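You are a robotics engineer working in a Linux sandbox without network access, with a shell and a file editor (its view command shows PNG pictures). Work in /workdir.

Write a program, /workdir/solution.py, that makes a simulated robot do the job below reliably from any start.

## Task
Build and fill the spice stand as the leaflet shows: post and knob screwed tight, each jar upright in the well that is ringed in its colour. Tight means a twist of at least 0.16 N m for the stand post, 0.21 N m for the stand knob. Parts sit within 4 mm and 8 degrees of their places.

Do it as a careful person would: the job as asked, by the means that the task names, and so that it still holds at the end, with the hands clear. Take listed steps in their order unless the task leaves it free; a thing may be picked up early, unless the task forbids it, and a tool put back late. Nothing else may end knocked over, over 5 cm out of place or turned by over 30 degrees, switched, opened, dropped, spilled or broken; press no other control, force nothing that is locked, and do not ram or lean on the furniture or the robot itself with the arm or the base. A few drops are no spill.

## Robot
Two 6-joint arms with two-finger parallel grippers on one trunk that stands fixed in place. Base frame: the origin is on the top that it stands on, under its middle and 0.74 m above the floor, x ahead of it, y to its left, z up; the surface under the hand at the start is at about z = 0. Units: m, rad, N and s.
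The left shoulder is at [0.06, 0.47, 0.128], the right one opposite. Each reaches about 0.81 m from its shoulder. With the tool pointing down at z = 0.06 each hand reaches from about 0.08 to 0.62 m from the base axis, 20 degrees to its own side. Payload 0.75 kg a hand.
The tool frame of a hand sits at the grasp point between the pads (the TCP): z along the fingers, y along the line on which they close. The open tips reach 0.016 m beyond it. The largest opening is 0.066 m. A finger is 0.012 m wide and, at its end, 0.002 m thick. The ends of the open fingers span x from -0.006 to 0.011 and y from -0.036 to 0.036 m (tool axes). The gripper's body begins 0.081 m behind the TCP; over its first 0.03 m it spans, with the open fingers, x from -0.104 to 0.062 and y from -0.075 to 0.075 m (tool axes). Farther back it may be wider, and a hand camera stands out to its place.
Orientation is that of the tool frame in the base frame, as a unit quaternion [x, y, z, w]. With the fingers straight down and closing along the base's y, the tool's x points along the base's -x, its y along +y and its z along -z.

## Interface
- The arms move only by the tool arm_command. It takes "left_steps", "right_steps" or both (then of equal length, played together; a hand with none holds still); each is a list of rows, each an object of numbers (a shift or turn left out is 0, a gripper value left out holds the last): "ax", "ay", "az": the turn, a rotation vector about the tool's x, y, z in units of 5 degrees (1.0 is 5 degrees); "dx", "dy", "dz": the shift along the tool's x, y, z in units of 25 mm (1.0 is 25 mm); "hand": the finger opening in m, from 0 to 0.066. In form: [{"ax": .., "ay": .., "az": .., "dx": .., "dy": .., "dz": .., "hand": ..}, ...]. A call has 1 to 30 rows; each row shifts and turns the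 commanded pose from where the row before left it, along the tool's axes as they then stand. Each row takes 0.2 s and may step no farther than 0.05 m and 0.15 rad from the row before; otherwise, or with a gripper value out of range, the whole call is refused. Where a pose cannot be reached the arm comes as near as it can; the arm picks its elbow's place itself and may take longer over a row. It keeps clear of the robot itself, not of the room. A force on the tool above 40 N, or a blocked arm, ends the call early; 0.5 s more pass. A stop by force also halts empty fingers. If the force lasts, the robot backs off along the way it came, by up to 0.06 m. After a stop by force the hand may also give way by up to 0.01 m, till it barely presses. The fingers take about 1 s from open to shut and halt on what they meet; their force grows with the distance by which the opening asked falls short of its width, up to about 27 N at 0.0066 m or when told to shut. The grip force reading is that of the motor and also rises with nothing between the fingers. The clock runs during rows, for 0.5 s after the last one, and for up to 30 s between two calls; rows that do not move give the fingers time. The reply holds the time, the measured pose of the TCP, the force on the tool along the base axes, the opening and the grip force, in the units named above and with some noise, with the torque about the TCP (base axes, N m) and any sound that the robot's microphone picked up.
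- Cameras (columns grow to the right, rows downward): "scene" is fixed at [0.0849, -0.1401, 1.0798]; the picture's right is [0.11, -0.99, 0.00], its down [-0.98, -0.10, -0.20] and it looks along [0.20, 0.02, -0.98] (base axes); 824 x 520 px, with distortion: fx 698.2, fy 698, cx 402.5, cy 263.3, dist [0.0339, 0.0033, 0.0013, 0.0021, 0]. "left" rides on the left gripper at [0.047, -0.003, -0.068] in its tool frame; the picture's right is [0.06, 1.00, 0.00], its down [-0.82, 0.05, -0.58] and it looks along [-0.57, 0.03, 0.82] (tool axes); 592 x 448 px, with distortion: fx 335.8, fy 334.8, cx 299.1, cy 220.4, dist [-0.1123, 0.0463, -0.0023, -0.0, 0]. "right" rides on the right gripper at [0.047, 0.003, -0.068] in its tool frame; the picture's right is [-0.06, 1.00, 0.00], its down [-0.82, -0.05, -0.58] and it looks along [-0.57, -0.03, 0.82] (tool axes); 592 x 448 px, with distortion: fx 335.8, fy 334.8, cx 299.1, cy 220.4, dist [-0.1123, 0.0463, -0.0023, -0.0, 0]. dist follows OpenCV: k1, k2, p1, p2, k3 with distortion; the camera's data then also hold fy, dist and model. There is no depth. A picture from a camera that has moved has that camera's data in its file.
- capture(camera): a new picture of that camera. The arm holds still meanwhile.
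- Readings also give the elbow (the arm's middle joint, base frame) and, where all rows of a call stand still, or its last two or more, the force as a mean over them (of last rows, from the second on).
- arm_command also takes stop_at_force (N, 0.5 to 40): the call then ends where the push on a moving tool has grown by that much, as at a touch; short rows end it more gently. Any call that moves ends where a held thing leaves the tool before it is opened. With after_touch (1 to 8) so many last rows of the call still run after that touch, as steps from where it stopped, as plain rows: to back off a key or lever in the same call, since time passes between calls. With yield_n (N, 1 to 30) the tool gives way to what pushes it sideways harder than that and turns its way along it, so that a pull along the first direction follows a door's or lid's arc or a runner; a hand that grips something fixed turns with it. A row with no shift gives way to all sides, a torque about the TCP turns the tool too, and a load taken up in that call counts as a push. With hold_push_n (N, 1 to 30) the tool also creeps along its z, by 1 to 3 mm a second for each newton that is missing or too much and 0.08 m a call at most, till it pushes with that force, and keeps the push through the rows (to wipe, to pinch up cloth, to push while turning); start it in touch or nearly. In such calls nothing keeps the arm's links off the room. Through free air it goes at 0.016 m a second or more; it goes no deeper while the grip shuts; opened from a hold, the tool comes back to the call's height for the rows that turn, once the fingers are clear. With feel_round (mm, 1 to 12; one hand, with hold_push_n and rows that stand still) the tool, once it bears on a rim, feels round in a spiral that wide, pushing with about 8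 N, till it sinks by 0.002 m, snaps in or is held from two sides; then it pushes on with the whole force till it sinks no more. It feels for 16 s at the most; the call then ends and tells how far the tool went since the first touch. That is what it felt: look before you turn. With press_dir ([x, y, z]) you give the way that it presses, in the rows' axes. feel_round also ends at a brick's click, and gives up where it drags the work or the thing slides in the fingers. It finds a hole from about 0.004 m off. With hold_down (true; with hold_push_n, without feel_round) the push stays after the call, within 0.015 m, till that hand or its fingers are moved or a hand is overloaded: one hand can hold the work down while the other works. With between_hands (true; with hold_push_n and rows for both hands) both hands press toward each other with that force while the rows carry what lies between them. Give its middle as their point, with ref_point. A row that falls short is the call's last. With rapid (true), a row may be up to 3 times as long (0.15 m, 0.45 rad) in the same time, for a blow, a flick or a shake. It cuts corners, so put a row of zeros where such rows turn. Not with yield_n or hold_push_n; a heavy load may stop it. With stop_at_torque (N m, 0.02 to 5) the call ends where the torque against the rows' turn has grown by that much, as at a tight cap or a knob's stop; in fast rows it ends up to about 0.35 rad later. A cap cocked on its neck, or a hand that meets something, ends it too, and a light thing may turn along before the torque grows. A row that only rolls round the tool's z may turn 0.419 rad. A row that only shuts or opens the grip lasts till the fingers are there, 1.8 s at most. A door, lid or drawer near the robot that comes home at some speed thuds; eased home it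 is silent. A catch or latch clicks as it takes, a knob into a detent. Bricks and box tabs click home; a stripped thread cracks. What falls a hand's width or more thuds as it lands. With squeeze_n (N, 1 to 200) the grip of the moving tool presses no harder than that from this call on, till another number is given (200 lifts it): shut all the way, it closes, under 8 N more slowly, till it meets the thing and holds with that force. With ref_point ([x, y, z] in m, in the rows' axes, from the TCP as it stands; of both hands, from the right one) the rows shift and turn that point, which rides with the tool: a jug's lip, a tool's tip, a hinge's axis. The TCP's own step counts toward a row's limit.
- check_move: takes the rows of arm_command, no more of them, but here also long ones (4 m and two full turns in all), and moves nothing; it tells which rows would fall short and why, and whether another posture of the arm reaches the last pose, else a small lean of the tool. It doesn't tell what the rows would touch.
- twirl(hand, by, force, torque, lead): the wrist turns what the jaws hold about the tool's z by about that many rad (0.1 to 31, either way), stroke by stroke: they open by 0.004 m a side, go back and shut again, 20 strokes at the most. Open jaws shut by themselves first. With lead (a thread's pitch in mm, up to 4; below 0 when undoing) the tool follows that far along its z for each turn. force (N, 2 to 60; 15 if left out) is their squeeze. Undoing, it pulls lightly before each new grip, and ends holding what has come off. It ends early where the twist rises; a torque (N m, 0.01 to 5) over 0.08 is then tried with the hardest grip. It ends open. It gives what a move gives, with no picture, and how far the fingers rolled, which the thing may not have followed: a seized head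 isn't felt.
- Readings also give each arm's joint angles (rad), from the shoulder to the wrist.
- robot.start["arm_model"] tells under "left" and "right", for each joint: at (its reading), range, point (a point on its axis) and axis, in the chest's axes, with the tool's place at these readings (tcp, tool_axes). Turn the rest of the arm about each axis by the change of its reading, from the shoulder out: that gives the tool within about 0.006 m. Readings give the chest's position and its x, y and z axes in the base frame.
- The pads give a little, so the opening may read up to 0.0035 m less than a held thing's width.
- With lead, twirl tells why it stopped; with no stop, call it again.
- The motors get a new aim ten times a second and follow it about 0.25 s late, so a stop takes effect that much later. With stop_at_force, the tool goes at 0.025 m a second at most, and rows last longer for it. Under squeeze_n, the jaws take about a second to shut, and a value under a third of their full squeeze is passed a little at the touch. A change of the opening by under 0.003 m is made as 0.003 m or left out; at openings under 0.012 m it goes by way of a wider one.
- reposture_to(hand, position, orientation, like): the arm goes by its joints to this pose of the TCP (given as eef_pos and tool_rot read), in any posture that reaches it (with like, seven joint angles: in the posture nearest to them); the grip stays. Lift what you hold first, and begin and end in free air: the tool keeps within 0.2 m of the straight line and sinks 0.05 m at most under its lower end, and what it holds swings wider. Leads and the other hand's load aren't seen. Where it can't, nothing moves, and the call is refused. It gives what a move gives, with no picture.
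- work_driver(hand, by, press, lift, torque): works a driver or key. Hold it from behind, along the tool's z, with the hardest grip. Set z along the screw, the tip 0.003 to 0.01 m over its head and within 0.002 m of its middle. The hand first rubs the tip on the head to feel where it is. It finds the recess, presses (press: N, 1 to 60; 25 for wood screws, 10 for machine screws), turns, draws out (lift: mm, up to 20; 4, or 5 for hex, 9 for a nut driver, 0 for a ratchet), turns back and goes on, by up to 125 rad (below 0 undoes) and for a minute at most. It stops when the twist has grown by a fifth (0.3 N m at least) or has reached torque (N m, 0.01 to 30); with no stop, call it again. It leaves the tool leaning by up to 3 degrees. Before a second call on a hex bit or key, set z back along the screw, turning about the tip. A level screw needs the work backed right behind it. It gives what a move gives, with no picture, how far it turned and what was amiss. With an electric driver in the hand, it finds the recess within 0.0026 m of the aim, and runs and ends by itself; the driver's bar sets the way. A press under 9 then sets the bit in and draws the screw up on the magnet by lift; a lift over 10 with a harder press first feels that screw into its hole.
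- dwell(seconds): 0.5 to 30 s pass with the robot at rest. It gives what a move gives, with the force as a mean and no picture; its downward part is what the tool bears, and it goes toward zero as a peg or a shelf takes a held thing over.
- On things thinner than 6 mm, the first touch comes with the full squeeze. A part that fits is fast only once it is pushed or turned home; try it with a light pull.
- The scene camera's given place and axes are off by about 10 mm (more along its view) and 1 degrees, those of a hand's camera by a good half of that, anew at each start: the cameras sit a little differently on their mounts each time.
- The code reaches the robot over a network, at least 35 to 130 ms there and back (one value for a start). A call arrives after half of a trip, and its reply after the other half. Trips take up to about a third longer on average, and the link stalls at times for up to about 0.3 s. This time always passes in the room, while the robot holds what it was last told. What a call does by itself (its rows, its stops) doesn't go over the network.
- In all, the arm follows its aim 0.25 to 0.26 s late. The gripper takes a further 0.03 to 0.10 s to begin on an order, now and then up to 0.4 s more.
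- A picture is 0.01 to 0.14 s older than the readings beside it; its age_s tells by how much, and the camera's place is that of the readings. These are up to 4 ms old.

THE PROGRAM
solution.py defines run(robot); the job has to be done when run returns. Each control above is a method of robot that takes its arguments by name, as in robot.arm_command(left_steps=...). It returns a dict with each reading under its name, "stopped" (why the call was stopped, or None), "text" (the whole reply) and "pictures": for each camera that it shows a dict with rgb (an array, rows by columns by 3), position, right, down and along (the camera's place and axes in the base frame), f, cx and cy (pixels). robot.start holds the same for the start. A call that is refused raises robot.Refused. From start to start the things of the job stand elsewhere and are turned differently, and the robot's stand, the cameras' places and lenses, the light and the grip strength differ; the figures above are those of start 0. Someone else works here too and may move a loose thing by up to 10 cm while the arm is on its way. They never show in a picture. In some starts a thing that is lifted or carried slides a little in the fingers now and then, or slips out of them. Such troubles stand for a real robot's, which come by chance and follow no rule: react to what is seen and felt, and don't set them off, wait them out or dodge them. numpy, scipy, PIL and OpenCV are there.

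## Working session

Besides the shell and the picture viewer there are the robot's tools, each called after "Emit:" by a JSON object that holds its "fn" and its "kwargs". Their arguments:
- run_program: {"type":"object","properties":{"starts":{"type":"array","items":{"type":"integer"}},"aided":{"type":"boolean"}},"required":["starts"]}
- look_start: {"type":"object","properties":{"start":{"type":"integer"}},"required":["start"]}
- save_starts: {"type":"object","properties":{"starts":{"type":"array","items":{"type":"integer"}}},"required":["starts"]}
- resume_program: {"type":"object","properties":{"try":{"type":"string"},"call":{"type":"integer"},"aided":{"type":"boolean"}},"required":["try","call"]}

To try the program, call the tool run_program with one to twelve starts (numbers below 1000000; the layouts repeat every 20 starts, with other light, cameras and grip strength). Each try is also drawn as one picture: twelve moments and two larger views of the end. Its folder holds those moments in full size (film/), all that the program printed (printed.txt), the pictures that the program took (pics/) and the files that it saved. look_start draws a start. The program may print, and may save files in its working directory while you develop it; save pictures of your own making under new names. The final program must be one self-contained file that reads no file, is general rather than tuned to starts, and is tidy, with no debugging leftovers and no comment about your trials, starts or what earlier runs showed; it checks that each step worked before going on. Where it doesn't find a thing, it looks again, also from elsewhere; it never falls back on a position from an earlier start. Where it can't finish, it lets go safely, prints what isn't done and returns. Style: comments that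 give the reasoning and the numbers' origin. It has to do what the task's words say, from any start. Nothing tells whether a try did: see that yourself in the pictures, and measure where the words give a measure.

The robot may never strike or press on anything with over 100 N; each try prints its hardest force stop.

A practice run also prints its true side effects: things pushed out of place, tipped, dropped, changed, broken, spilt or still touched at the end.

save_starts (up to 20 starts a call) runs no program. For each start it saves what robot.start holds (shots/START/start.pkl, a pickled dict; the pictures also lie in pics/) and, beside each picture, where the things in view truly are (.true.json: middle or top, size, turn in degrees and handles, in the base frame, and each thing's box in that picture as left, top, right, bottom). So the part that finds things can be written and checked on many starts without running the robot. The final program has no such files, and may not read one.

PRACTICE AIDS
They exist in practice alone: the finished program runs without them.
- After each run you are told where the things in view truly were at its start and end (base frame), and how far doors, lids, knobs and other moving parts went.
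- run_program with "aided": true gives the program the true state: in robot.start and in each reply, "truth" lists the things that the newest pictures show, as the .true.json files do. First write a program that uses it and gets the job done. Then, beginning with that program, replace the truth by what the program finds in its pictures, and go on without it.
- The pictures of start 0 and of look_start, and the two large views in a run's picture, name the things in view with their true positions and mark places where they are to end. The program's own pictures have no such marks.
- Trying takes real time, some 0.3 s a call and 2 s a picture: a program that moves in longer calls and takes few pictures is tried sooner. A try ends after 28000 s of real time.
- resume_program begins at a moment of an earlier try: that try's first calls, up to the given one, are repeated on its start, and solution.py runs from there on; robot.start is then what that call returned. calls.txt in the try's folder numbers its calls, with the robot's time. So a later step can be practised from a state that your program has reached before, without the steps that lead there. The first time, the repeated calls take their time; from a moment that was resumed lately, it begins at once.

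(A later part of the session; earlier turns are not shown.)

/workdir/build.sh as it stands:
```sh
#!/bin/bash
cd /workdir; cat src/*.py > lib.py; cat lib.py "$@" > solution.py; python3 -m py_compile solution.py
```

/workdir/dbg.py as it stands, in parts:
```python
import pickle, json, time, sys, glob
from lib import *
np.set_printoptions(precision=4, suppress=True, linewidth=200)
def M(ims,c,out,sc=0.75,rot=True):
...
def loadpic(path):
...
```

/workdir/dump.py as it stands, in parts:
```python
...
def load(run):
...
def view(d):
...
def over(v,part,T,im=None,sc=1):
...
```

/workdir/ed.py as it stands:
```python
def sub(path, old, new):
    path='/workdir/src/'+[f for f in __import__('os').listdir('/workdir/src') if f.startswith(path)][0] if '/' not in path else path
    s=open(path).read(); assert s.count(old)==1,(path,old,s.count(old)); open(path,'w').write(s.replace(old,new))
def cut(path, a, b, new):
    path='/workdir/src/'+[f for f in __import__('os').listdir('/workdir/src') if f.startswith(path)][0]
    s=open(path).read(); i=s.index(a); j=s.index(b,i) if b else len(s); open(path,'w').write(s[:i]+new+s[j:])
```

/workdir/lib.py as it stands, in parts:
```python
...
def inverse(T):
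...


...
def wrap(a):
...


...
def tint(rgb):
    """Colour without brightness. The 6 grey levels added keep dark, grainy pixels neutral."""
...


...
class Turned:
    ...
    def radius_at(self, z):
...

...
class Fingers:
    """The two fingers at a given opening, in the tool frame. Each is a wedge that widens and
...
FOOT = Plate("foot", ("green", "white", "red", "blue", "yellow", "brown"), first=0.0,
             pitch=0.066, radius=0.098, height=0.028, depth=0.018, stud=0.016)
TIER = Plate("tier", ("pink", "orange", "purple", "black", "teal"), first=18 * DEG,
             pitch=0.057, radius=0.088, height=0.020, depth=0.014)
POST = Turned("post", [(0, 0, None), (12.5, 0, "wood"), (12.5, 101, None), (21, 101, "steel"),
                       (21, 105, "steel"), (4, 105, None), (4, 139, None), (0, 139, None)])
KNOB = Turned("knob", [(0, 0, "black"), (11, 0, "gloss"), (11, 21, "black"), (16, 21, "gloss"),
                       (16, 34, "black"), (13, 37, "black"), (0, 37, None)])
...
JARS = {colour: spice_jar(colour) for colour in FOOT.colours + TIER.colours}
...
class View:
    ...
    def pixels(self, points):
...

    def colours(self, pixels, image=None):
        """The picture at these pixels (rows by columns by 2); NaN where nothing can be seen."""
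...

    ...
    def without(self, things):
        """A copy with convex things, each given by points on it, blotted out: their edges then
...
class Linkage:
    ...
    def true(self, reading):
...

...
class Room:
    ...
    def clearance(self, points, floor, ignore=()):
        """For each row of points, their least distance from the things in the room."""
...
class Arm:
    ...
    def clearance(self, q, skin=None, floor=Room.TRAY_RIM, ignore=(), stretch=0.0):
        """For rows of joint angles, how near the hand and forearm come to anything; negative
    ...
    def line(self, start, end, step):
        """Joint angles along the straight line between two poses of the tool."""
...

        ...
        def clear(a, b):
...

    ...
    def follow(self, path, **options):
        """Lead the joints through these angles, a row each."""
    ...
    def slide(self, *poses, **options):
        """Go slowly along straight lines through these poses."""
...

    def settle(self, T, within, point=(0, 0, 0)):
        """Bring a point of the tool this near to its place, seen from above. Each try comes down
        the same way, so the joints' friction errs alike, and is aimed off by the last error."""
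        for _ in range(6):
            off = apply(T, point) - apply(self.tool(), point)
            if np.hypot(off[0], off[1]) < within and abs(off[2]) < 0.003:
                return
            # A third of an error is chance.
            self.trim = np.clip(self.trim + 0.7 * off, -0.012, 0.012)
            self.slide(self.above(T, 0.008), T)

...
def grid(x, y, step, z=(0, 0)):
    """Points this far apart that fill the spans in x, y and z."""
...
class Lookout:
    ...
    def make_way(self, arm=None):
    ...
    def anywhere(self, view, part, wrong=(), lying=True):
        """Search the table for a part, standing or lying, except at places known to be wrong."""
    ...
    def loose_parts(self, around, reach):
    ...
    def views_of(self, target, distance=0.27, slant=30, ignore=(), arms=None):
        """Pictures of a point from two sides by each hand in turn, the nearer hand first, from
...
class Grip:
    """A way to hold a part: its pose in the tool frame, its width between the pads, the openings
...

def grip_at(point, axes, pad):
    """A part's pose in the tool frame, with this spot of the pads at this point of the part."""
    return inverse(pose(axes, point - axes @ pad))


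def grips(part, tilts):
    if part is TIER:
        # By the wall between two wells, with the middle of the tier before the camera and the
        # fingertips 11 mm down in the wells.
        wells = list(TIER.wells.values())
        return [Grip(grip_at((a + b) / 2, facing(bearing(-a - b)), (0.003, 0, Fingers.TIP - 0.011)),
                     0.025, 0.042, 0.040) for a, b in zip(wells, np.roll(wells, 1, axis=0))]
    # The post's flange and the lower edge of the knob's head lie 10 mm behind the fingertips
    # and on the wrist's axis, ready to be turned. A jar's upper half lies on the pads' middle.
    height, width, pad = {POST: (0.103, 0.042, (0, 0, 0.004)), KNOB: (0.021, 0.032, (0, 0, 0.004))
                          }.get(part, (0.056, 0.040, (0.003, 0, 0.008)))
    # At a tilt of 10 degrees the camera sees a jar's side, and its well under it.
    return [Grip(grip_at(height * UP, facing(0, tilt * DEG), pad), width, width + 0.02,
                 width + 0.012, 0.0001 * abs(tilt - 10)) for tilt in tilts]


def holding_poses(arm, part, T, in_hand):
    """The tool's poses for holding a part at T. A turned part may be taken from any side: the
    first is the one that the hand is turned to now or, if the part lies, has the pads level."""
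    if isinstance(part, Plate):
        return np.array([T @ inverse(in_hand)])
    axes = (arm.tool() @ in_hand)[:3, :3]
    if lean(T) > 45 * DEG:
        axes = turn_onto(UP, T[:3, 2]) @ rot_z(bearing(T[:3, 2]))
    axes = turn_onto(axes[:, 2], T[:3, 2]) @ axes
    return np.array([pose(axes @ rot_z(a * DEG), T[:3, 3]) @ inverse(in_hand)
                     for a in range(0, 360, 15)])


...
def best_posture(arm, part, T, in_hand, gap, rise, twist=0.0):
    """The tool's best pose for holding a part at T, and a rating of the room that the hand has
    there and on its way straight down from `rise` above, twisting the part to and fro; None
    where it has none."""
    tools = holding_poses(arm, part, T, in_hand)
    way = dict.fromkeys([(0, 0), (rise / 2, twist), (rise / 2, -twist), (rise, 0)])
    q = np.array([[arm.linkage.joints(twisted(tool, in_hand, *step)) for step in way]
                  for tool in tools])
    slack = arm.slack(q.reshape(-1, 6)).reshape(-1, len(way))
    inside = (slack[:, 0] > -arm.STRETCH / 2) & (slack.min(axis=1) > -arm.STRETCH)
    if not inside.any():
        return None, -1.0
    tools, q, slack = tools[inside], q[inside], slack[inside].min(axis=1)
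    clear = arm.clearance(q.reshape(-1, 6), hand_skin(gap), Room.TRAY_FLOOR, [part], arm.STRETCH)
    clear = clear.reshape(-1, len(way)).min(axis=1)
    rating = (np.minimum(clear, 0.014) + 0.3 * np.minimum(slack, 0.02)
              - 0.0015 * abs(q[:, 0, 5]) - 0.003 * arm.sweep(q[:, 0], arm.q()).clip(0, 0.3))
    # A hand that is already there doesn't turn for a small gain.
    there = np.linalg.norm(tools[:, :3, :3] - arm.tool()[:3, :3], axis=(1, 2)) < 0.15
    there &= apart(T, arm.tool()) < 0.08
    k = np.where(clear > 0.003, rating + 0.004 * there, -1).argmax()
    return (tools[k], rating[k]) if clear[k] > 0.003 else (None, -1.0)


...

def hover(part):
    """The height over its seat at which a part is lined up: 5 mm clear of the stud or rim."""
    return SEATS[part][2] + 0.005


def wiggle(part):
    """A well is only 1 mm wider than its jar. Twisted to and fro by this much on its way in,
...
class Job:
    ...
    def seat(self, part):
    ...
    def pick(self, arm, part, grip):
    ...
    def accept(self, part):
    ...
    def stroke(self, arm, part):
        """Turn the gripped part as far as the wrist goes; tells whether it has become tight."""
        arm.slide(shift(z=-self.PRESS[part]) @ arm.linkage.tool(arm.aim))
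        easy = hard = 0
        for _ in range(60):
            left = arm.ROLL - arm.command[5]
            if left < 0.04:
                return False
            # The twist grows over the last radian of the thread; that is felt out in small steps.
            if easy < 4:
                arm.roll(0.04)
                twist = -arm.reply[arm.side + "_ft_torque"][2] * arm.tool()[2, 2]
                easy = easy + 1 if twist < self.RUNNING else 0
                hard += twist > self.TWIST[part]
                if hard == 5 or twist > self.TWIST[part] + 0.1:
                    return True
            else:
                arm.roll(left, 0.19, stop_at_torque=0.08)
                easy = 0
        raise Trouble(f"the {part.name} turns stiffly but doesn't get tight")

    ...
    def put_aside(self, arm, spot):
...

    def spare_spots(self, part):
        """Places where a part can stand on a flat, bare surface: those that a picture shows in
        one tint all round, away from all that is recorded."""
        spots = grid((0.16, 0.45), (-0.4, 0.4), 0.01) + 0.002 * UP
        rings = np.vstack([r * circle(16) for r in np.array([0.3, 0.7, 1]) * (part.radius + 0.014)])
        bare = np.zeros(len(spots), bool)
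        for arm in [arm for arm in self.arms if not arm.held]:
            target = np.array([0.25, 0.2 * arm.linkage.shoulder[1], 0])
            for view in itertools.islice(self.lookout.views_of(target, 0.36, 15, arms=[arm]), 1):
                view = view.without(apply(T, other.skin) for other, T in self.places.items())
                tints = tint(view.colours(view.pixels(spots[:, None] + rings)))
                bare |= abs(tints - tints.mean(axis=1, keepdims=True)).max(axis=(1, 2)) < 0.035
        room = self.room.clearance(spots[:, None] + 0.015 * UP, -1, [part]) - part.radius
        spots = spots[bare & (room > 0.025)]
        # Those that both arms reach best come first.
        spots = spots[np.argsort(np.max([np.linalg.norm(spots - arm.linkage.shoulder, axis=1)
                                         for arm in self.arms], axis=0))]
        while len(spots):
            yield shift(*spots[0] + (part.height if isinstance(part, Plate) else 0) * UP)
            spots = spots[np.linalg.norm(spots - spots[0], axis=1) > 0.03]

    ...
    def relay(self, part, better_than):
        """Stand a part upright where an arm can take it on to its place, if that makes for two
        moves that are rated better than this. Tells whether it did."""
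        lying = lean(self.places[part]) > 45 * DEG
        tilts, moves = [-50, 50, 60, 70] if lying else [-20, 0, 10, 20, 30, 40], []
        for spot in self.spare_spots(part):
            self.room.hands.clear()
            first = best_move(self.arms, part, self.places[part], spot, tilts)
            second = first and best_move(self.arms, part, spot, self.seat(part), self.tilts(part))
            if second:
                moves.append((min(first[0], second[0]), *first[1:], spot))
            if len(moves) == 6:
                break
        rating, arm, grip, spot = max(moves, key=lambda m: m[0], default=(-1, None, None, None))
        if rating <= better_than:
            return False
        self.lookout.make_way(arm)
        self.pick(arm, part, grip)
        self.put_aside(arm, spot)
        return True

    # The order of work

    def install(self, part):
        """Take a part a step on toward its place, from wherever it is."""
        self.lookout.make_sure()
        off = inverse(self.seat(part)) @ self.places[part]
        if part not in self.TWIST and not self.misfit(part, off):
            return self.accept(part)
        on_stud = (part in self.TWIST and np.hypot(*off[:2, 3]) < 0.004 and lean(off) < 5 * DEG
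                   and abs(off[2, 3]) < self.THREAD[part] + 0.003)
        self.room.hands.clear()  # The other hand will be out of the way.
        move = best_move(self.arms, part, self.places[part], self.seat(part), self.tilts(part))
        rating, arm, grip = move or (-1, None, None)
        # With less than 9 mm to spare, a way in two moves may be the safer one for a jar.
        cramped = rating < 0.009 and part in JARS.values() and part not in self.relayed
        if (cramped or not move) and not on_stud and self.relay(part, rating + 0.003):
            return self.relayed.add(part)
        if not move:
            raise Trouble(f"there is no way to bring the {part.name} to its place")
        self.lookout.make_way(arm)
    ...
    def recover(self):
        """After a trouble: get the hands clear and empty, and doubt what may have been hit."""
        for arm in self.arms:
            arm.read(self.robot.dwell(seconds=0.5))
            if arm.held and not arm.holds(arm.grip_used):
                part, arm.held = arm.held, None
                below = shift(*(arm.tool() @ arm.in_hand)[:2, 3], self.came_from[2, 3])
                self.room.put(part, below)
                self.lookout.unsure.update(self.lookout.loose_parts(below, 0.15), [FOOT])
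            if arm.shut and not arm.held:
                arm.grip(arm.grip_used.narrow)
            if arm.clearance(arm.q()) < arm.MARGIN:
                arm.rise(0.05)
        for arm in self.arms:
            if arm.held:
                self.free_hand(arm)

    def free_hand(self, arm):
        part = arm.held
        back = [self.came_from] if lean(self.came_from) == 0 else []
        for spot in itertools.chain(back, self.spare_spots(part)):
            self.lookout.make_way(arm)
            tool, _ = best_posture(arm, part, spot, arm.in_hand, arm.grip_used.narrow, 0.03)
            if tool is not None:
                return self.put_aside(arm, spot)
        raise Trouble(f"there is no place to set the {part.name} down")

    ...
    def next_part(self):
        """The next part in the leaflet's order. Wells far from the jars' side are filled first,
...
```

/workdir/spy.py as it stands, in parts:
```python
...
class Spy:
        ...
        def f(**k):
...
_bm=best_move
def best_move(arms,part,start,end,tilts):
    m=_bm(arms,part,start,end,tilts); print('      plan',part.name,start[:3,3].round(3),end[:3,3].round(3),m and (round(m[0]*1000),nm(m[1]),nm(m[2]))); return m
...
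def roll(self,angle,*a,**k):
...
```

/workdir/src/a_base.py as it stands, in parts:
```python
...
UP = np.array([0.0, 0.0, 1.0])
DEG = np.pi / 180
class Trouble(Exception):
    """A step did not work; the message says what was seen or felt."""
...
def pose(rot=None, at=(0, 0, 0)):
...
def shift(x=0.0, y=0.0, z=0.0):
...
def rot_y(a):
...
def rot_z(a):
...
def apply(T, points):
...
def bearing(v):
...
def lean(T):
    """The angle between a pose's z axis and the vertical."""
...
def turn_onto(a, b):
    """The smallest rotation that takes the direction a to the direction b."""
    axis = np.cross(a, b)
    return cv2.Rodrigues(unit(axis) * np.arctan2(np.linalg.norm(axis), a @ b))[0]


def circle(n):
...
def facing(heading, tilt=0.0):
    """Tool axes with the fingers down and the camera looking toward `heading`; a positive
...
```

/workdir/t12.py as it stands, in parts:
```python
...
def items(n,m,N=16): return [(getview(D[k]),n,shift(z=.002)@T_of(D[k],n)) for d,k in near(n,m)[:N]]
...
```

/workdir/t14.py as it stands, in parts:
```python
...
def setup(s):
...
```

```bash
cd /workdir && python3 t24.py 023; cat > t31.py <<'EOF'
from dump import *
D=load('023_start106'); ims=[]
for n in (81,91,67,56):
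    d=D[n]; v=view(d); print(n,{k:T[:3,3].round(3) for k,T in d['places'].items() if 'brown' in k})
    im=v.raw.copy()
    if 'brown jar' in d['places']: im=over(v,JARS['brown'],d['places']['brown jar'])
    ims.append(im)
M(ims,2,'v.png',1.0)
EOF
python3 t31.py
```

```text
anywhere black True 16 share [0.75 0.77 0.82 0.86 0.93] hits [120. 122. 136. 159.]
anywhere blue True 16 share [0.7  0.7  0.73 0.78 0.84] hits [124. 124. 134. 145.]
anywhere brown False 10 share [0.59 0.59 0.61 0.7  0.91] hits [51. 60. 65. 82.]
anywhere brown True 12 share [0.74 0.74 0.75 0.82 0.93] hits [ 52.  58.  96. 135.]
anywhere foot False 1 share [1. 1. 1. 1. 1.] hits [288. 288. 288. 288.]
anywhere foot True 7 share [0.98 0.98 0.99 0.99 1.  ] hits [277. 279. 286. 288.]
anywhere green True 18 share [0.78 0.79 0.8  0.84 0.93] hits [121. 140. 150. 163.]
anywhere knob True 15 share [0.64 0.65 0.7  0.8  0.87] hits [ 55.  74. 102. 138.]
anywhere orange False 5 share [0.55 0.55 0.56 0.57 0.67] hits [51. 52. 56. 63.]
anywhere orange True 16 share [0.63 0.63 0.64 0.7  0.82] hits [ 65.  74.  93. 142.]
anywhere pink True 16 share [0.71 0.72 0.74 0.8  0.89] hits [ 79.  97. 128. 149.]
anywhere post True 17 share [0.73 0.76 0.83 0.85 0.96] hits [ 53. 127. 154. 177.]
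anywhere purple False 6 share [0.62 0.62 0.62 0.64 0.7 ] hits [51. 52. 52. 56.]
anywhere purple True 16 share [0.77 0.8  0.88 0.89 0.94] hits [ 64. 149. 158. 168.]
anywhere red True 16 share [0.75 0.77 0.82 0.86 0.92] hits [129. 146. 156. 165.]
anywhere teal False 2 share [0.57 0.57 0.57 0.57 0.57] hits [51. 51. 52. 52.]
anywhere teal True 16 share [0.71 0.71 0.72 0.76 0.85] hits [ 57.  87. 118. 147.]
anywhere tier True 16 share [0.97 0.97 0.97 0.98 1.  ] hits [223. 227. 234. 240.]
anywhere white True 17 share [0.75 0.75 0.76 0.84 0.92] hits [ 54. 105. 128. 147.]
anywhere yellow True 16 share [0.69 0.7  0.72 0.76 0.87] hits [ 76. 123. 133. 156.]
held black True 20 share [0.79 0.8  0.84 0.93 0.99] hits [ 80.  85. 100. 110.]
held blue True 38 share [0.9  0.91 0.92 0.96 0.99] hits [ 96.  98. 106. 110.]
held brown True 30 share [0.78 0.81 0.86 0.92 0.98] hits [ 82.  92. 100. 113.]
held green True 48 share [0.73 0.74 0.81 0.9  0.97] hits [ 79.  89.  98. 109.]
held knob True 38 share [0.86 0.86 0.88 0.9  0.94] hits [84. 86. 90. 97.]
held orange True 28 share [0.85 0.86 0.87 0.94 0.99] hits [ 93.  95. 103. 116.]
held pink True 31 share [0.83 0.85 0.9  0.94 0.99] hits [ 84.  86. 102. 113.]
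held post True 35 share [0.68 0.7  0.74 0.81 0.87] hits [ 95. 101. 110. 125.]
held purple True 26 share [0.78 0.78 0.8  0.94 0.97] hits [ 73.  80.  94. 106.]
held red True 37 share [0.6  0.61 0.65 0.85 0.97] hits [ 72.  75.  98. 111.]
held teal True 25 share [0.83 0.83 0.85 0.89 0.98] hits [ 94.  97. 100. 109.]
held tier True 45 share [0.84 0.9  0.91 0.94 0.98] hits [ 56. 114. 138. 160.]
held white True 41 share [0.6  0.6  0.64 0.85 0.97] hits [52. 60. 75. 92.]
held yellow True 43 share [0.81 0.82 0.87 0.93 0.99] hits [ 87.  92.  98. 108.]
near black True 95 share [0.68 0.7  0.82 0.9  0.96] hits [ 30.  52. 117. 165.]
near blue True 67 share [0.67 0.72 0.79 0.84 0.92] hits [ 33.  80. 133. 160.]
near brown False 6 share [0.53 0.53 0.54 0.54 0.61] hits [30. 35. 56. 95.]
near brown True 57 share [0.67 0.68 0.76 0.86 0.98] hits [ 37. 106. 137. 155.]
near foot True 414 share [0.64 0.76 0.85 0.99 1.  ] hits [ 22.  33.  87. 281.]
near green True 75 share [0.66 0.75 0.79 0.85 0.95] hits [ 32.  97. 138. 162.]
near knob True 132 share [0.68 0.77 0.8  0.88 0.96] hits [ 57.  93. 132. 147.]
near orange False 1 share [0.88 0.88 0.88 0.88 0.88] hits [99. 99. 99. 99.]
near orange True 54 share [0.56 0.58 0.73 0.87 0.97] hits [ 30.  39. 100. 161.]
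near pink True 101 share [0.67 0.72 0.79 0.88 0.97] hits [ 29.  55. 125. 161.]
near post True 109 share [0.67 0.7  0.72 0.78 0.96] hits [ 64. 105. 122. 184.]
near purple True 125 share [0.76 0.78 0.83 0.88 0.98] hits [ 28.  54. 125. 159.]
near red True 100 share [0.56 0.68 0.72 0.81 0.98] hits [ 29.  70. 124. 150.]
near teal False 1 share [0.86 0.86 0.86 0.86 0.86] hits [89. 89. 89. 89.]
near teal True 71 share [0.74 0.76 0.82 0.86 0.92] hits [ 29.  73. 134. 158.]
near tier True 263 share [0.7  0.89 0.95 0.98 0.99] hits [ 22.  30.  88. 197.]
near white False 1 share [0.55 0.55 0.55 0.55 0.55] hits [81. 81. 81. 81.]
near white True 86 share [0.65 0.72 0.78 0.88 0.96] hits [ 27.  62. 120. 138.]
near yellow True 53 share [0.7  0.7  0.79 0.84 0.95] hits [ 42.  95. 134. 158.]
81 {'brown jar': array([ 0.259, -0.424,  0.025])}
91 {'brown jar': array([ 0.292, -0.21 ,  0.023])}
67 {'brown jar': array([ 0.26 , -0.428,  0.025])}
56 {}
```

View /workdir/v.png

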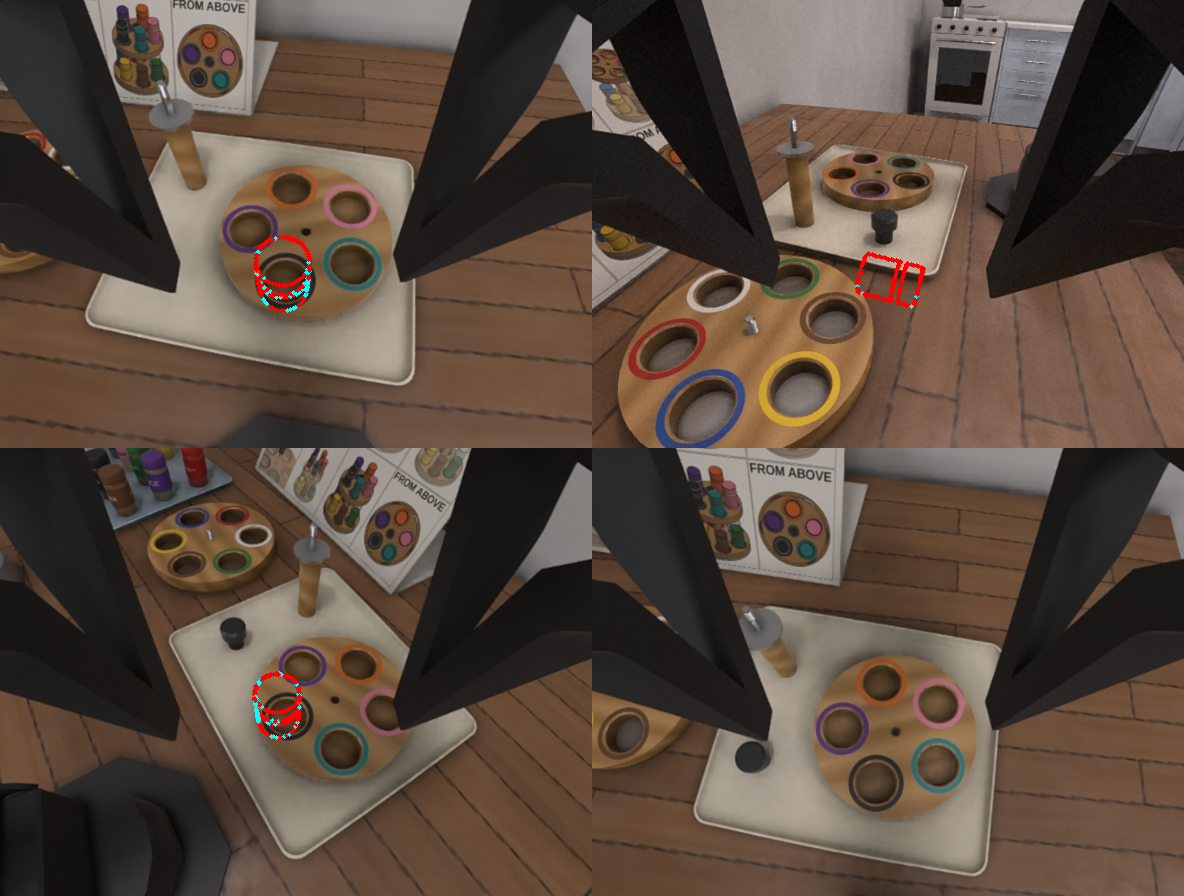

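```bash
cd /workdir && cp -r src src_c && cat t14.py && cat > e1.py <<'EOF'
from ed import *
sub('a_','''    axis = np.cross(a, b)
''','''    axis = np.cross(a, b) + (1e-9, 0, 0)  # Gives half a turn an axis, too.
''')
cut('h_','def grips(part, tilts):','def holding_poses','''def grips(part, aside=False):
    """The grips for putting a part in its place or, with `aside`, for moving it anywhere."""
    if part is TIER:
        # By the wall between two wells, with the middle of the tier before the camera and the
        # fingertips 11 mm down in the wells.
        wells, pad = list(TIER.wells.values()), (0.003, 0, Fingers.TIP - 0.011)
        return [Grip(grip_at((a + b) / 2, facing(bearing(-a - b)), pad), 0.025, 0.042, 0.040)
                for a, b in zip(wells, np.roll(wells, 1, axis=0))]
    # A jar's upper half lies on the pads' middle. At a tilt of 10 degrees the camera sees its
    # side, and its well under it.
    heights, pad, tilts = [0.056], (0.003, 0, 0.008), range(0, 41, 10)
    if aside:
        heights = {POST: [0.055], KNOB: [0.028]}.get(part, [0.056, 0.038, 0.022])
        tilts = range(-140, 141, 10)
    elif part in (POST, KNOB):
        # The post's flange and the lower edge of the knob's head lie 10 mm behind the fingertips
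        # and on the wrist's axis, ready to be turned.
        heights, pad, tilts = [0.103 if part is POST else 0.0211], (0, 0, 0.004), [0]
    found = []
    for height, tilt in itertools.product(heights, tilts):
        width = round(2 * part.radius_at(height), 3)
        found.append(Grip(grip_at(height * UP, facing(0, tilt * DEG), pad), width, width + 0.02,
                          width + 0.012,
                          0.0001 * min(abs(tilt - 10), 40) + 0.05 * (heights[0] - height)))
    return found


''')
sub('h_','''    tools = holding_poses(arm, part, T, in_hand)
    way =''','''    tools = holding_poses(arm, part, T, in_hand)
    # The fingers point downward and, so that they come down on either side, stand abreast.
    tools = tools[(tools[:, 2, 2] < -0.25) & (abs(tools[:, 2, 1]) < 0.3)]
    if not len(tools):
        return None, -1.0
    way =''')
sub('h_','''    rating = (np.minimum(clear, 0.014) + 0.3 * np.minimum(slack, 0.02)
''','''    rating = (np.minimum(clear, 0.014) + 0.3 * np.minimum(slack, 0.02)
              - 0.002 * (1 + tools[:, 2, 2]) - 0.008 * abs(tools[:, 2, 1])
''')
cut('h_','def best_move(','def hover','''def takes(arms, part, T, aside=False):
    """The ways to take a part that is at T, each as its rating, arm and grip; the best first."""
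    found = []
    for arm, grip in itertools.product(arms, grips(part, aside)):
        tool, rating = best_posture(arm, part, T, grip.in_hand, grip.wide, 0.05)
        if tool is not None:
            found.append(Move(rating - grip.cost, arm, grip))
    return sorted(found, key=lambda move: -move.rating)


def best_move(part, ways, end):
    """Of these ways to take a part, the best for setting it down at a pose, or NO_MOVE."""
    best = NO_MOVE
    for rating, arm, grip in ways:
        if rating > best.rating:
            tool, at_end = best_posture(arm, part, end, grip.in_hand, grip.narrow, hover(part),
                                        wiggle(part) if lean(end) < DEG else 0.0)
            if tool is not None and at_end - grip.cost > best.rating:
                best = Move(min(rating, at_end - grip.cost), arm, grip)
    return best


def resting(part, spot, heading=None):
    """A part's pose with its middle over a spot: upright, or lying with its top that way."""
    if heading is None:
        return shift(*spot + (part.height if isinstance(part, Plate) else 0) * UP)
    axes = rot_z(heading) @ rot_y(np.pi / 2)
    return pose(axes, spot + part.radius * UP - part.height / 2 * axes[:, 2])


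''')
sub('h_','''def grip_at(''','''Move = collections.namedtuple("Move", "rating arm grip")
NO_MOVE = Move(-1.0, None, None)


def grip_at(''')

# --- job
cut('i_','    def spare_spots(','    # The order of work','''    def spare_spots(self, part, radius):
        """Places with a flat, bare surface this far round them: those that a picture shows in
        one tint, away from all that is recorded but this part."""
        spots = grid((0.16, 0.45), (-0.4, 0.4), 0.01) + 0.002 * UP
        rings = np.vstack([r * circle(16) for r in np.array([0.3, 0.7, 1]) * (radius + 0.014)])
        bare = np.zeros(len(spots), bool)
        for arm in [arm for arm in self.arms if not arm.held]:
            target = np.array([0.25, 0.2 * arm.linkage.shoulder[1], 0])
            for view in itertools.islice(self.lookout.views_of(target, 0.36, 15, arms=[arm]), 1):
                view = view.without(apply(T, other.skin) for other, T in self.places.items())
                tints = tint(view.colours(view.pixels(spots[:, None] + rings)))
                bare |= abs(tints - tints.mean(axis=1, keepdims=True)).max(axis=(1, 2)) < 0.035
        room = self.room.clearance(spots[:, None] + 0.015 * UP, -1, [part]) - radius
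        spots = spots[bare & (room > 0.025)]
        # Those that both arms reach best come first.
        spots = spots[np.argsort(np.max([np.linalg.norm(spots - arm.linkage.shoulder, axis=1)
                                         for arm in self.arms], axis=0))]
        while len(spots):
            yield spots[0]
            spots = spots[np.linalg.norm(spots - spots[0], axis=1) > 0.03]

    def standing_stops(self, part):
        """Spare places for a part to stand, each with the pose that it should go on to."""
        for spot in self.spare_spots(part, part.radius):
            yield resting(part, spot), self.seat(part)

    def lying_stops(self, part):
        """Spare places for a part to lie, each with the pose that it should go on to."""
        if isinstance(part, Turned):
            for spot in self.spare_spots(part, max(part.radius, part.height / 2 - 0.005)):
                for heading in range(0, 360, 45):
                    yield resting(part, spot, heading * DEG), resting(part, spot)

    def relay(self, part, stops, better_than):
        """Set a part down at one of these stops, if that makes for two moves that are rated
        better than this. Tells whether it did."""
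        self.room.hands.clear()
        ways, found = takes(self.arms, part, self.places[part], aside=True), []
        for stop, goal in stops if ways else ():
            self.room.hands.clear()
            first = best_move(part, ways, stop)
            if first.arm:
                second = best_move(part, takes(self.arms, part, stop, lean(stop) > DEG), goal)
                if second.arm:
                    found.append((min(first.rating, second.rating), first, stop))
            if len(found) == 6:
                break
        rating, move, stop = max(found, key=lambda f: f[0], default=NO_MOVE)
        if rating <= better_than:
            return False
        self.lookout.make_way(move.arm)
        self.pick(move.arm, part, move.grip)
        self.put_aside(move.arm, stop)
        return True

''')
cut('i_','        move = best_move(self.arms, part, self.places[part], self.seat(part)','        self.lookout.make_way(arm)\n        if on_stud','''        rating, arm, grip = best_move(part, takes(self.arms, part, self.places[part]),
                                      self.seat(part))
        # With less than 9 mm to spare, a way in two moves may be the safer one for a jar.
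        cramped = rating < 0.009 and part in JARS.values() and part not in self.relayed
        if (cramped or not arm) and self.relay(part, self.standing_stops(part), rating + 0.003):
            return self.relayed.add(part)
        if not arm:
            # A fallen part that can't be stood up from where it is may be laid somewhere better.
            if self.relay(part, self.lying_stops(part), rating):
                return None
            self.lookout.unsure.add(part)
            raise Trouble(f"there is no way to bring the {part.name} to its place")
''')
sub('i_','''self.lookout.loose_parts(below, 0.15), [FOOT])''','''self.lookout.loose_parts(below, 0.15),
                                           [TIER if TIER in self.room.stand else FOOT])''')
sub('i_','''        back = [self.came_from] if lean(self.came_from) == 0 else []
        for spot in itertools.chain(back, self.spare_spots(part)):
''','''        back = [(self.came_from, None)] if lean(self.came_from) == 0 else []
        for spot, _ in itertools.chain(back, self.standing_stops(part), self.lying_stops(part)):
''')
sub('i_','''        arm.slide(shift(z=-self.PRESS[part]) @ arm.linkage.tool(arm.aim))
''','''        arm.sink(self.PRESS[part])
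''')
sub('f_','''    def settle(''','''    def sink(self, depth):
        """Lower the aim, whatever the hand meets."""
        T = self.linkage.tool(self.aim)
        self.follow(self.line(T, shift(z=-depth) @ T, 0.006))

    def settle(''')
EOF
python3 e1.py && ./build.sh spy.py
```

```text
from dbg import *
from t13 import truth
class R: pass
def setup(s):
    r=R(); r.start=pickle.load(open(f'shots/{s}/start.pkl','rb')); tr=truth(f'shots/{s}/pics/000_scene.true.json')
    try: tr={**truth(f'shots/{s+100}/pics/000_scene.true.json'),**tr}
    except Exception: pass
    job=Job(r); room,arms=job.room,job.arms
    for a in arms:
        a.reading=a.linkage.joints(pose(facing(0), a.linkage.shoulder + (0.19, 0, 0.14)))
    room.hands.clear()
    P=room.places
    P[FOOT]=pose(rot_z(tr['foot']['yaw']*DEG),tr['foot']['centre'][:2]+[0.028])
    P[TIER]=pose(rot_z(tr['tier']['yaw']*DEG),tr['tier']['centre'][:2]+[0.024])
    for c in JARS:
        if c in tr: P[JARS[c]]=shift(*tr[c]['centre'][:2],0.004)
    P[POST]=shift(*tr['post']['centre'][:2],0.004)
    P[KNOB]=shift(*(tr['knob']['centre'][:2] if 'knob' in tr else np.array(tr['post']['centre'][:2])-(0.11,0)),0.004)
    return job
if __name__=='__main__':
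  for s in map(int,sys.argv[1:]):
    job=setup(s); P=job.places; out=[]; t=time.time()
    while job.next_part():
        p=job.next_part()
        m=p in P and best_move(job.arms,p,P[p],job.seat(p),job.tilts(p))
        out.append(f"{p.name.split()[0][:4]}:"+(f"{m[1].side[0]}{np.arccos(-m[2].in_hand[2,2])/DEG:.0f}/{m[0]*1000:.0f}" if m else '-' if p not in P else 'RELAY')); job.accept(p)
    print(s,round(time.time()-t),P[FOOT][:2,3],round(bearing(P[FOOT][:,0])/DEG),*out,flush=True)
```

```bash
cd /workdir && cat t13.py | head -20; cat > t32.py <<'EOF'
# offline: can a fallen part be brought home? args: kind n
from t14 import *
import lib
rng=np.random.default_rng(int(sys.argv[3]) if len(sys.argv)>3 else 0)
def trays(s):
    out=[]
    for t in json.load(open(f'shots/{s}/pics/000_scene.true.json')):
        if 'tray' in t['name']: out.append((pose(rot_z(t['yaw']*DEG),t['centre']),np.array(t['size'][:2])/2))
    return out
def inside(TR,P,m):
    r=np.zeros(len(P),int)
    for T,h in TR:
        d=(abs(apply(inverse(T),P)[:,:2])-h).max(axis=1); r[d<-m-0.008]=1; r[(d>=-m-0.008)&(d<m)]=2
    return r
def stub(job,TR):
    def spare_spots(part,radius):
        spots = lib.grid((0.16, 0.45), (-0.4, 0.4), 0.01) + 0.002 * UP
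        room = job.room.clearance(spots[:, None] + 0.015 * UP, -1, [part]) - radius
        spots = spots[(inside(TR,spots,radius+0.014)<2) & (room > 0.025)]
        spots = spots[np.argsort(np.max([np.linalg.norm(spots - arm.linkage.shoulder, axis=1) for arm in job.arms], axis=0))]
        while len(spots):
            yield spots[0]
            spots = spots[np.linalg.norm(spots - spots[0], axis=1) > 0.03]
    job.spare_spots=spare_spots; job.log=[]
    job.lookout.make_way=lambda *a:None; job.lookout.make_sure=lambda:None
    def pick(arm,part,grip): job.log.append(f"{part.name[:4]} {arm.side[0]}{np.degrees(np.arctan2(grip.in_hand[0,2],-grip.in_hand[2,2])):.0f}"); job.p=part
    def put(arm,T): job.places[job.p]=T; job.log.append('lie' if lean(T)>1 else 'up')
    job.pick=pick; job.put_aside=put
    class Done(Exception): pass
    def lower(*a): raise Done
    job.lower=lower; job.post_watcher=lambda a:a; job.Done=Done
kind=sys.argv[1]; res=collections.Counter()
for k in range(int(sys.argv[2])):
    s=int(rng.integers(20)); job=setup(s); TR=trays(s); stub(job,TR); P=job.places
    steps={'post':0,'knob':8,'flip':8}.get(kind,int(rng.choice([1,2,3,4,5,6,9,10,11,12,13])))
    for i in range(steps): job.accept(job.next_part())
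    p=job.next_part()
    if p not in P: continue
    a=P[p][:3,3]; b=P[FOOT][:3,3]
    for i in range(1000):
        c=a+rng.uniform(0,1.1)*(b-a)+rng.normal(size=3)*0.05; on=np.linalg.norm((c-b)[:2])<0.09
        if on and steps>7: continue
        c[2]=0.028 if on else 0.003
        T=resting(p,c,rng.uniform(0,6.28))
        if kind=='flip': T=pose(rot_y(np.pi),c+0.037*UP)
        if job.room.clearance(apply(T,p.skin)[None],-1,[p])[0]>-0.0005 and inside(TR,c[None],0.02)[0]<2: break
    P[p]=T; t=time.time(); ok='fail'
    for i in range(4):
        try: job.install(p)
        except job.Done: ok='ok'; break
        except Trouble as e: break
    res[('foot' if on else 'near' if np.linalg.norm((c-b)[:2])<0.16 else 'free',ok)]+=1
    print(s,steps,p.name,c.round(3),f'r {np.linalg.norm((c-b)[:2]):.3f} dir {np.degrees(wrap(bearing(T[:3,2])-bearing(c-b))):.0f}',ok,job.log,round(time.time()-t),flush=True)
print(sorted(res.items()))
EOF
timeout 550 python3 t32.py jar 40
```

```text
from dbg import *
def truth(path):
    d=json.load(open(path)); return {(t['name'].split()[0] if t['name'].endswith('jar') else t['name'].split()[-1]):t for t in d['things']}
if __name__=='__main__':
  ims=[]
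  for s in range(20):
    d=pickle.load(open(f'shots/{s}/start.pkl','rb')); tr=truth(f'shots/{s}/pics/000_scene.true.json')
    v=View(d['pictures']['scene']); t=time.time()
    f=find_plate(v,FOOT,0.028,(0.1,0.6,-0.4,0.3))
    T=pose(rot_z(tr['foot']['yaw']*DEG),tr['foot']['centre'][:2]+[0.028])
    # turn the camera so that the foot lands right
    e=T[:3,3]-f.pose[:3,3]; v.pose=shift(*e)@v.pose
    F,A=grid(0.1,0.55,-0.65,0.55,0.004,0.004); out=[]
    im=big(d['pictures']['scene']['rgb'],1)
    for n,m in list(JARS.items())+[('post',POST),('knob',KNOB)]:
        g=find_turned(v,m,F,A,0.004,[.01,.01,.001,.01,.01,1e-6])
        if g is None: out.append(f'{n}:-'+('' if 'box' in tr.get(n,{}) else '(hid)')); continue
        draw(im,v,m,g.pose)
        err=np.linalg.norm(g.pose[:2,3]-tr[n]['centre'][:2])*1000 if n in tr else -1
        out.append(f'{n}:{err:.0f}/{g.share:.2f}/{g.paint:.2f}')Traceback (most recent call last):
  File "/workdir/t32.py", line 34, in <module>
    s=int(rng.integers(20)); job=setup(s); TR=trays(s); stub(job,TR); P=job.places
                                              ~~~~~^^^
  File "/workdir/t32.py", line 8, in trays
    if 'tray' in t['name']: out.append((pose(rot_z(t['yaw']*DEG),t['centre']),np.array(t['size'][:2])/2))
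                 ~^^^^^^^^
TypeError: string indices must be integers, not 'str'
```

```bash
cd /workdir && sed -i "s/true.json')):/true.json'))['things']:/" t32.py && timeout 550 python3 t32.py jar 40
```

```text
17 10 teal jar [0.43  0.172 0.003] r 0.300 dir -104 ok ['teal l-80', 'lie', 'teal l50', 'up', 'teal r-20'] 11
10 9 pink jar [0.178 0.227 0.003] r 0.372 dir -51 ok ['pink l-70', 'up', 'pink r-20'] 2
1 12 black jar [0.28  0.056 0.003] r 0.176 dir 4 ok ['blac l60', 'up', 'blac r-20'] 1
8 6 blue jar [0.361 0.046 0.003] r 0.161 dir 2 ok ['blue r-120', 'lie', 'blue l60', 'up', 'blue l-30'] 7
14 9 pink jar [0.375 0.215 0.003] r 0.330 dir -127 ok ['pink l-60', 'up', 'pink r-20'] 2
1 1 green jar [0.318 0.131 0.003] r 0.243 dir 38 ok ['gree l70', 'lie', 'gree r-70', 'up', 'gree r-20'] 6
12 2 brown jar [ 0.385 -0.081  0.028] r 0.062 dir 135 ok ['brow r-110', 'lie', 'brow l60', 'up', 'brow r-20'] 7
16 11 orange jar [0.346 0.29  0.003] r 0.303 dir 6 ok ['oran l-50', 'up', 'oran l-30'] 2
5 3 white jar [ 0.271 -0.063  0.028] r 0.078 dir 153 ok ['whit r-90', 'lie', 'whit r-70', 'up', 'whit r-20'] 12
16 9 pink jar [0.353 0.304 0.003] r 0.317 dir -83 ok ['pink l-60', 'up', 'pink l-30'] 2
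2 5 red jar [0.427 0.037 0.003] r 0.176 dir -177 ok ['red  r60', 'up', 'red  l-30'] 2
10 13 purple jar [ 0.465 -0.042  0.003] r 0.150 dir -5 fail [] 1
14 10 teal jar [0.372 0.387 0.003] r 0.501 dir -117 ok ['teal l-60', 'up', 'teal r-20'] 2
2 11 orange jar [ 0.291 -0.292  0.003] r 0.185 dir -40 ok ['oran r-50', 'up', 'oran r-30'] 2
15 10 teal jar [0.428 0.118 0.003] r 0.249 dir -151 ok ['teal l-70', 'up', 'teal r-20'] 2
11 9 pink jar [0.342 0.114 0.003] r 0.226 dir 67 ok ['pink l-70', 'up', 'pink r-20'] 1
12 5 red jar [ 0.371 -0.066  0.028] r 0.060 dir 91 ok ['red  l60', 'up', 'red  l-30'] 2
14 11 orange jar [0.217 0.203 0.003] r 0.336 dir 133 ok ['oran l-120', 'lie', 'oran r60', 'up', 'oran r-30'] 10
4 4 yellow jar [0.398 0.218 0.003] r 0.287 dir -68 ok ['yell l-70', 'up', 'yell l-20'] 1
12 2 brown jar [0.28  0.052 0.003] r 0.172 dir 112 ok ['brow l-70', 'up', 'brow r-20'] 2
6 1 green jar [ 0.255 -0.008  0.003] r 0.129 dir 84 fail [] 1
17 6 blue jar [0.375 0.139 0.003] r 0.255 dir -89 ok ['blue l-70', 'up', 'blue l-30'] 2
10 9 pink jar [0.279 0.212 0.003] r 0.328 dir 174 ok ['pink l80', 'lie', 'pink l-70', 'up', 'pink r-20'] 11
16 2 brown jar [0.289 0.122 0.003] r 0.141 dir 103 ok ['brow l-70', 'up', 'brow r-20'] 1
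16 11 orange jar [0.252 0.087 0.003] r 0.128 dir -73 ok ['oran l-70', 'up', 'oran l-40'] 1
9 10 teal jar [0.375 0.018 0.003] r 0.137 dir 131 ok ['teal l110', 'lie', 'teal r-40'] 7
1 13 purple jar [0.325 0.077 0.003] r 0.189 dir -65 ok ['purp l-60', 'up', 'purp r-20'] 2
11 9 pink jar [0.389 0.151 0.003] r 0.269 dir 66 ok ['pink l60', 'up', 'pink r-20'] 2
8 4 yellow jar [0.242 0.091 0.003] r 0.222 dir 14 ok ['yell l80', 'lie', 'yell r-70', 'up', 'yell l-20'] 8
12 10 teal jar [0.444 0.028 0.003] r 0.179 dir 152 ok ['teal l70', 'lie', 'teal l60', 'up', 'teal r-20'] 18
11 13 purple jar [0.317 0.045 0.003] r 0.157 dir -116 ok ['purp l-80', 'lie', 'purp l-50', 'up', 'purp r-20'] 17
1 3 white jar [0.24  0.181 0.003] r 0.307 dir 73 ok ['whit l-70', 'up', 'whit r-20'] 1
13 3 white jar [0.244 0.163 0.003] r 0.247 dir 42 ok ['whit l100', 'lie', 'whit l60', 'up', 'whit r-20'] 5
4 11 orange jar [0.26  0.174 0.003] r 0.246 dir -107 fail [] 1
18 11 orange jar [0.268 0.24  0.003] r 0.358 dir -47 ok ['oran l-50', 'up', 'oran r-20'] 2
2 4 yellow jar [ 0.381 -0.05   0.028] r 0.079 dir 95 ok ['yell l-40'] 0
5 4 yellow jar [0.371 0.145 0.003] r 0.260 dir 16 ok ['yell l-80', 'lie', 'yell r-70', 'up', 'yell l-20'] 8
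11 10 teal jar [0.376 0.238 0.003] r 0.352 dir -152 ok ['teal l-50', 'up', 'teal r-20'] 2
4 1 green jar [0.26  0.091 0.003] r 0.170 dir -35 ok ['gree l-70', 'up', 'gree r-20'] 2
16 4 yellow jar [0.423 0.111 0.003] r 0.153 dir -127 ok ['yell l-70', 'up', 'yell l-10'] 2
[(('foot', 'ok'), 4), (('free', 'fail'), 1), (('free', 'ok'), 28), (('near', 'fail'), 2), (('near', 'ok'), 5)]
```

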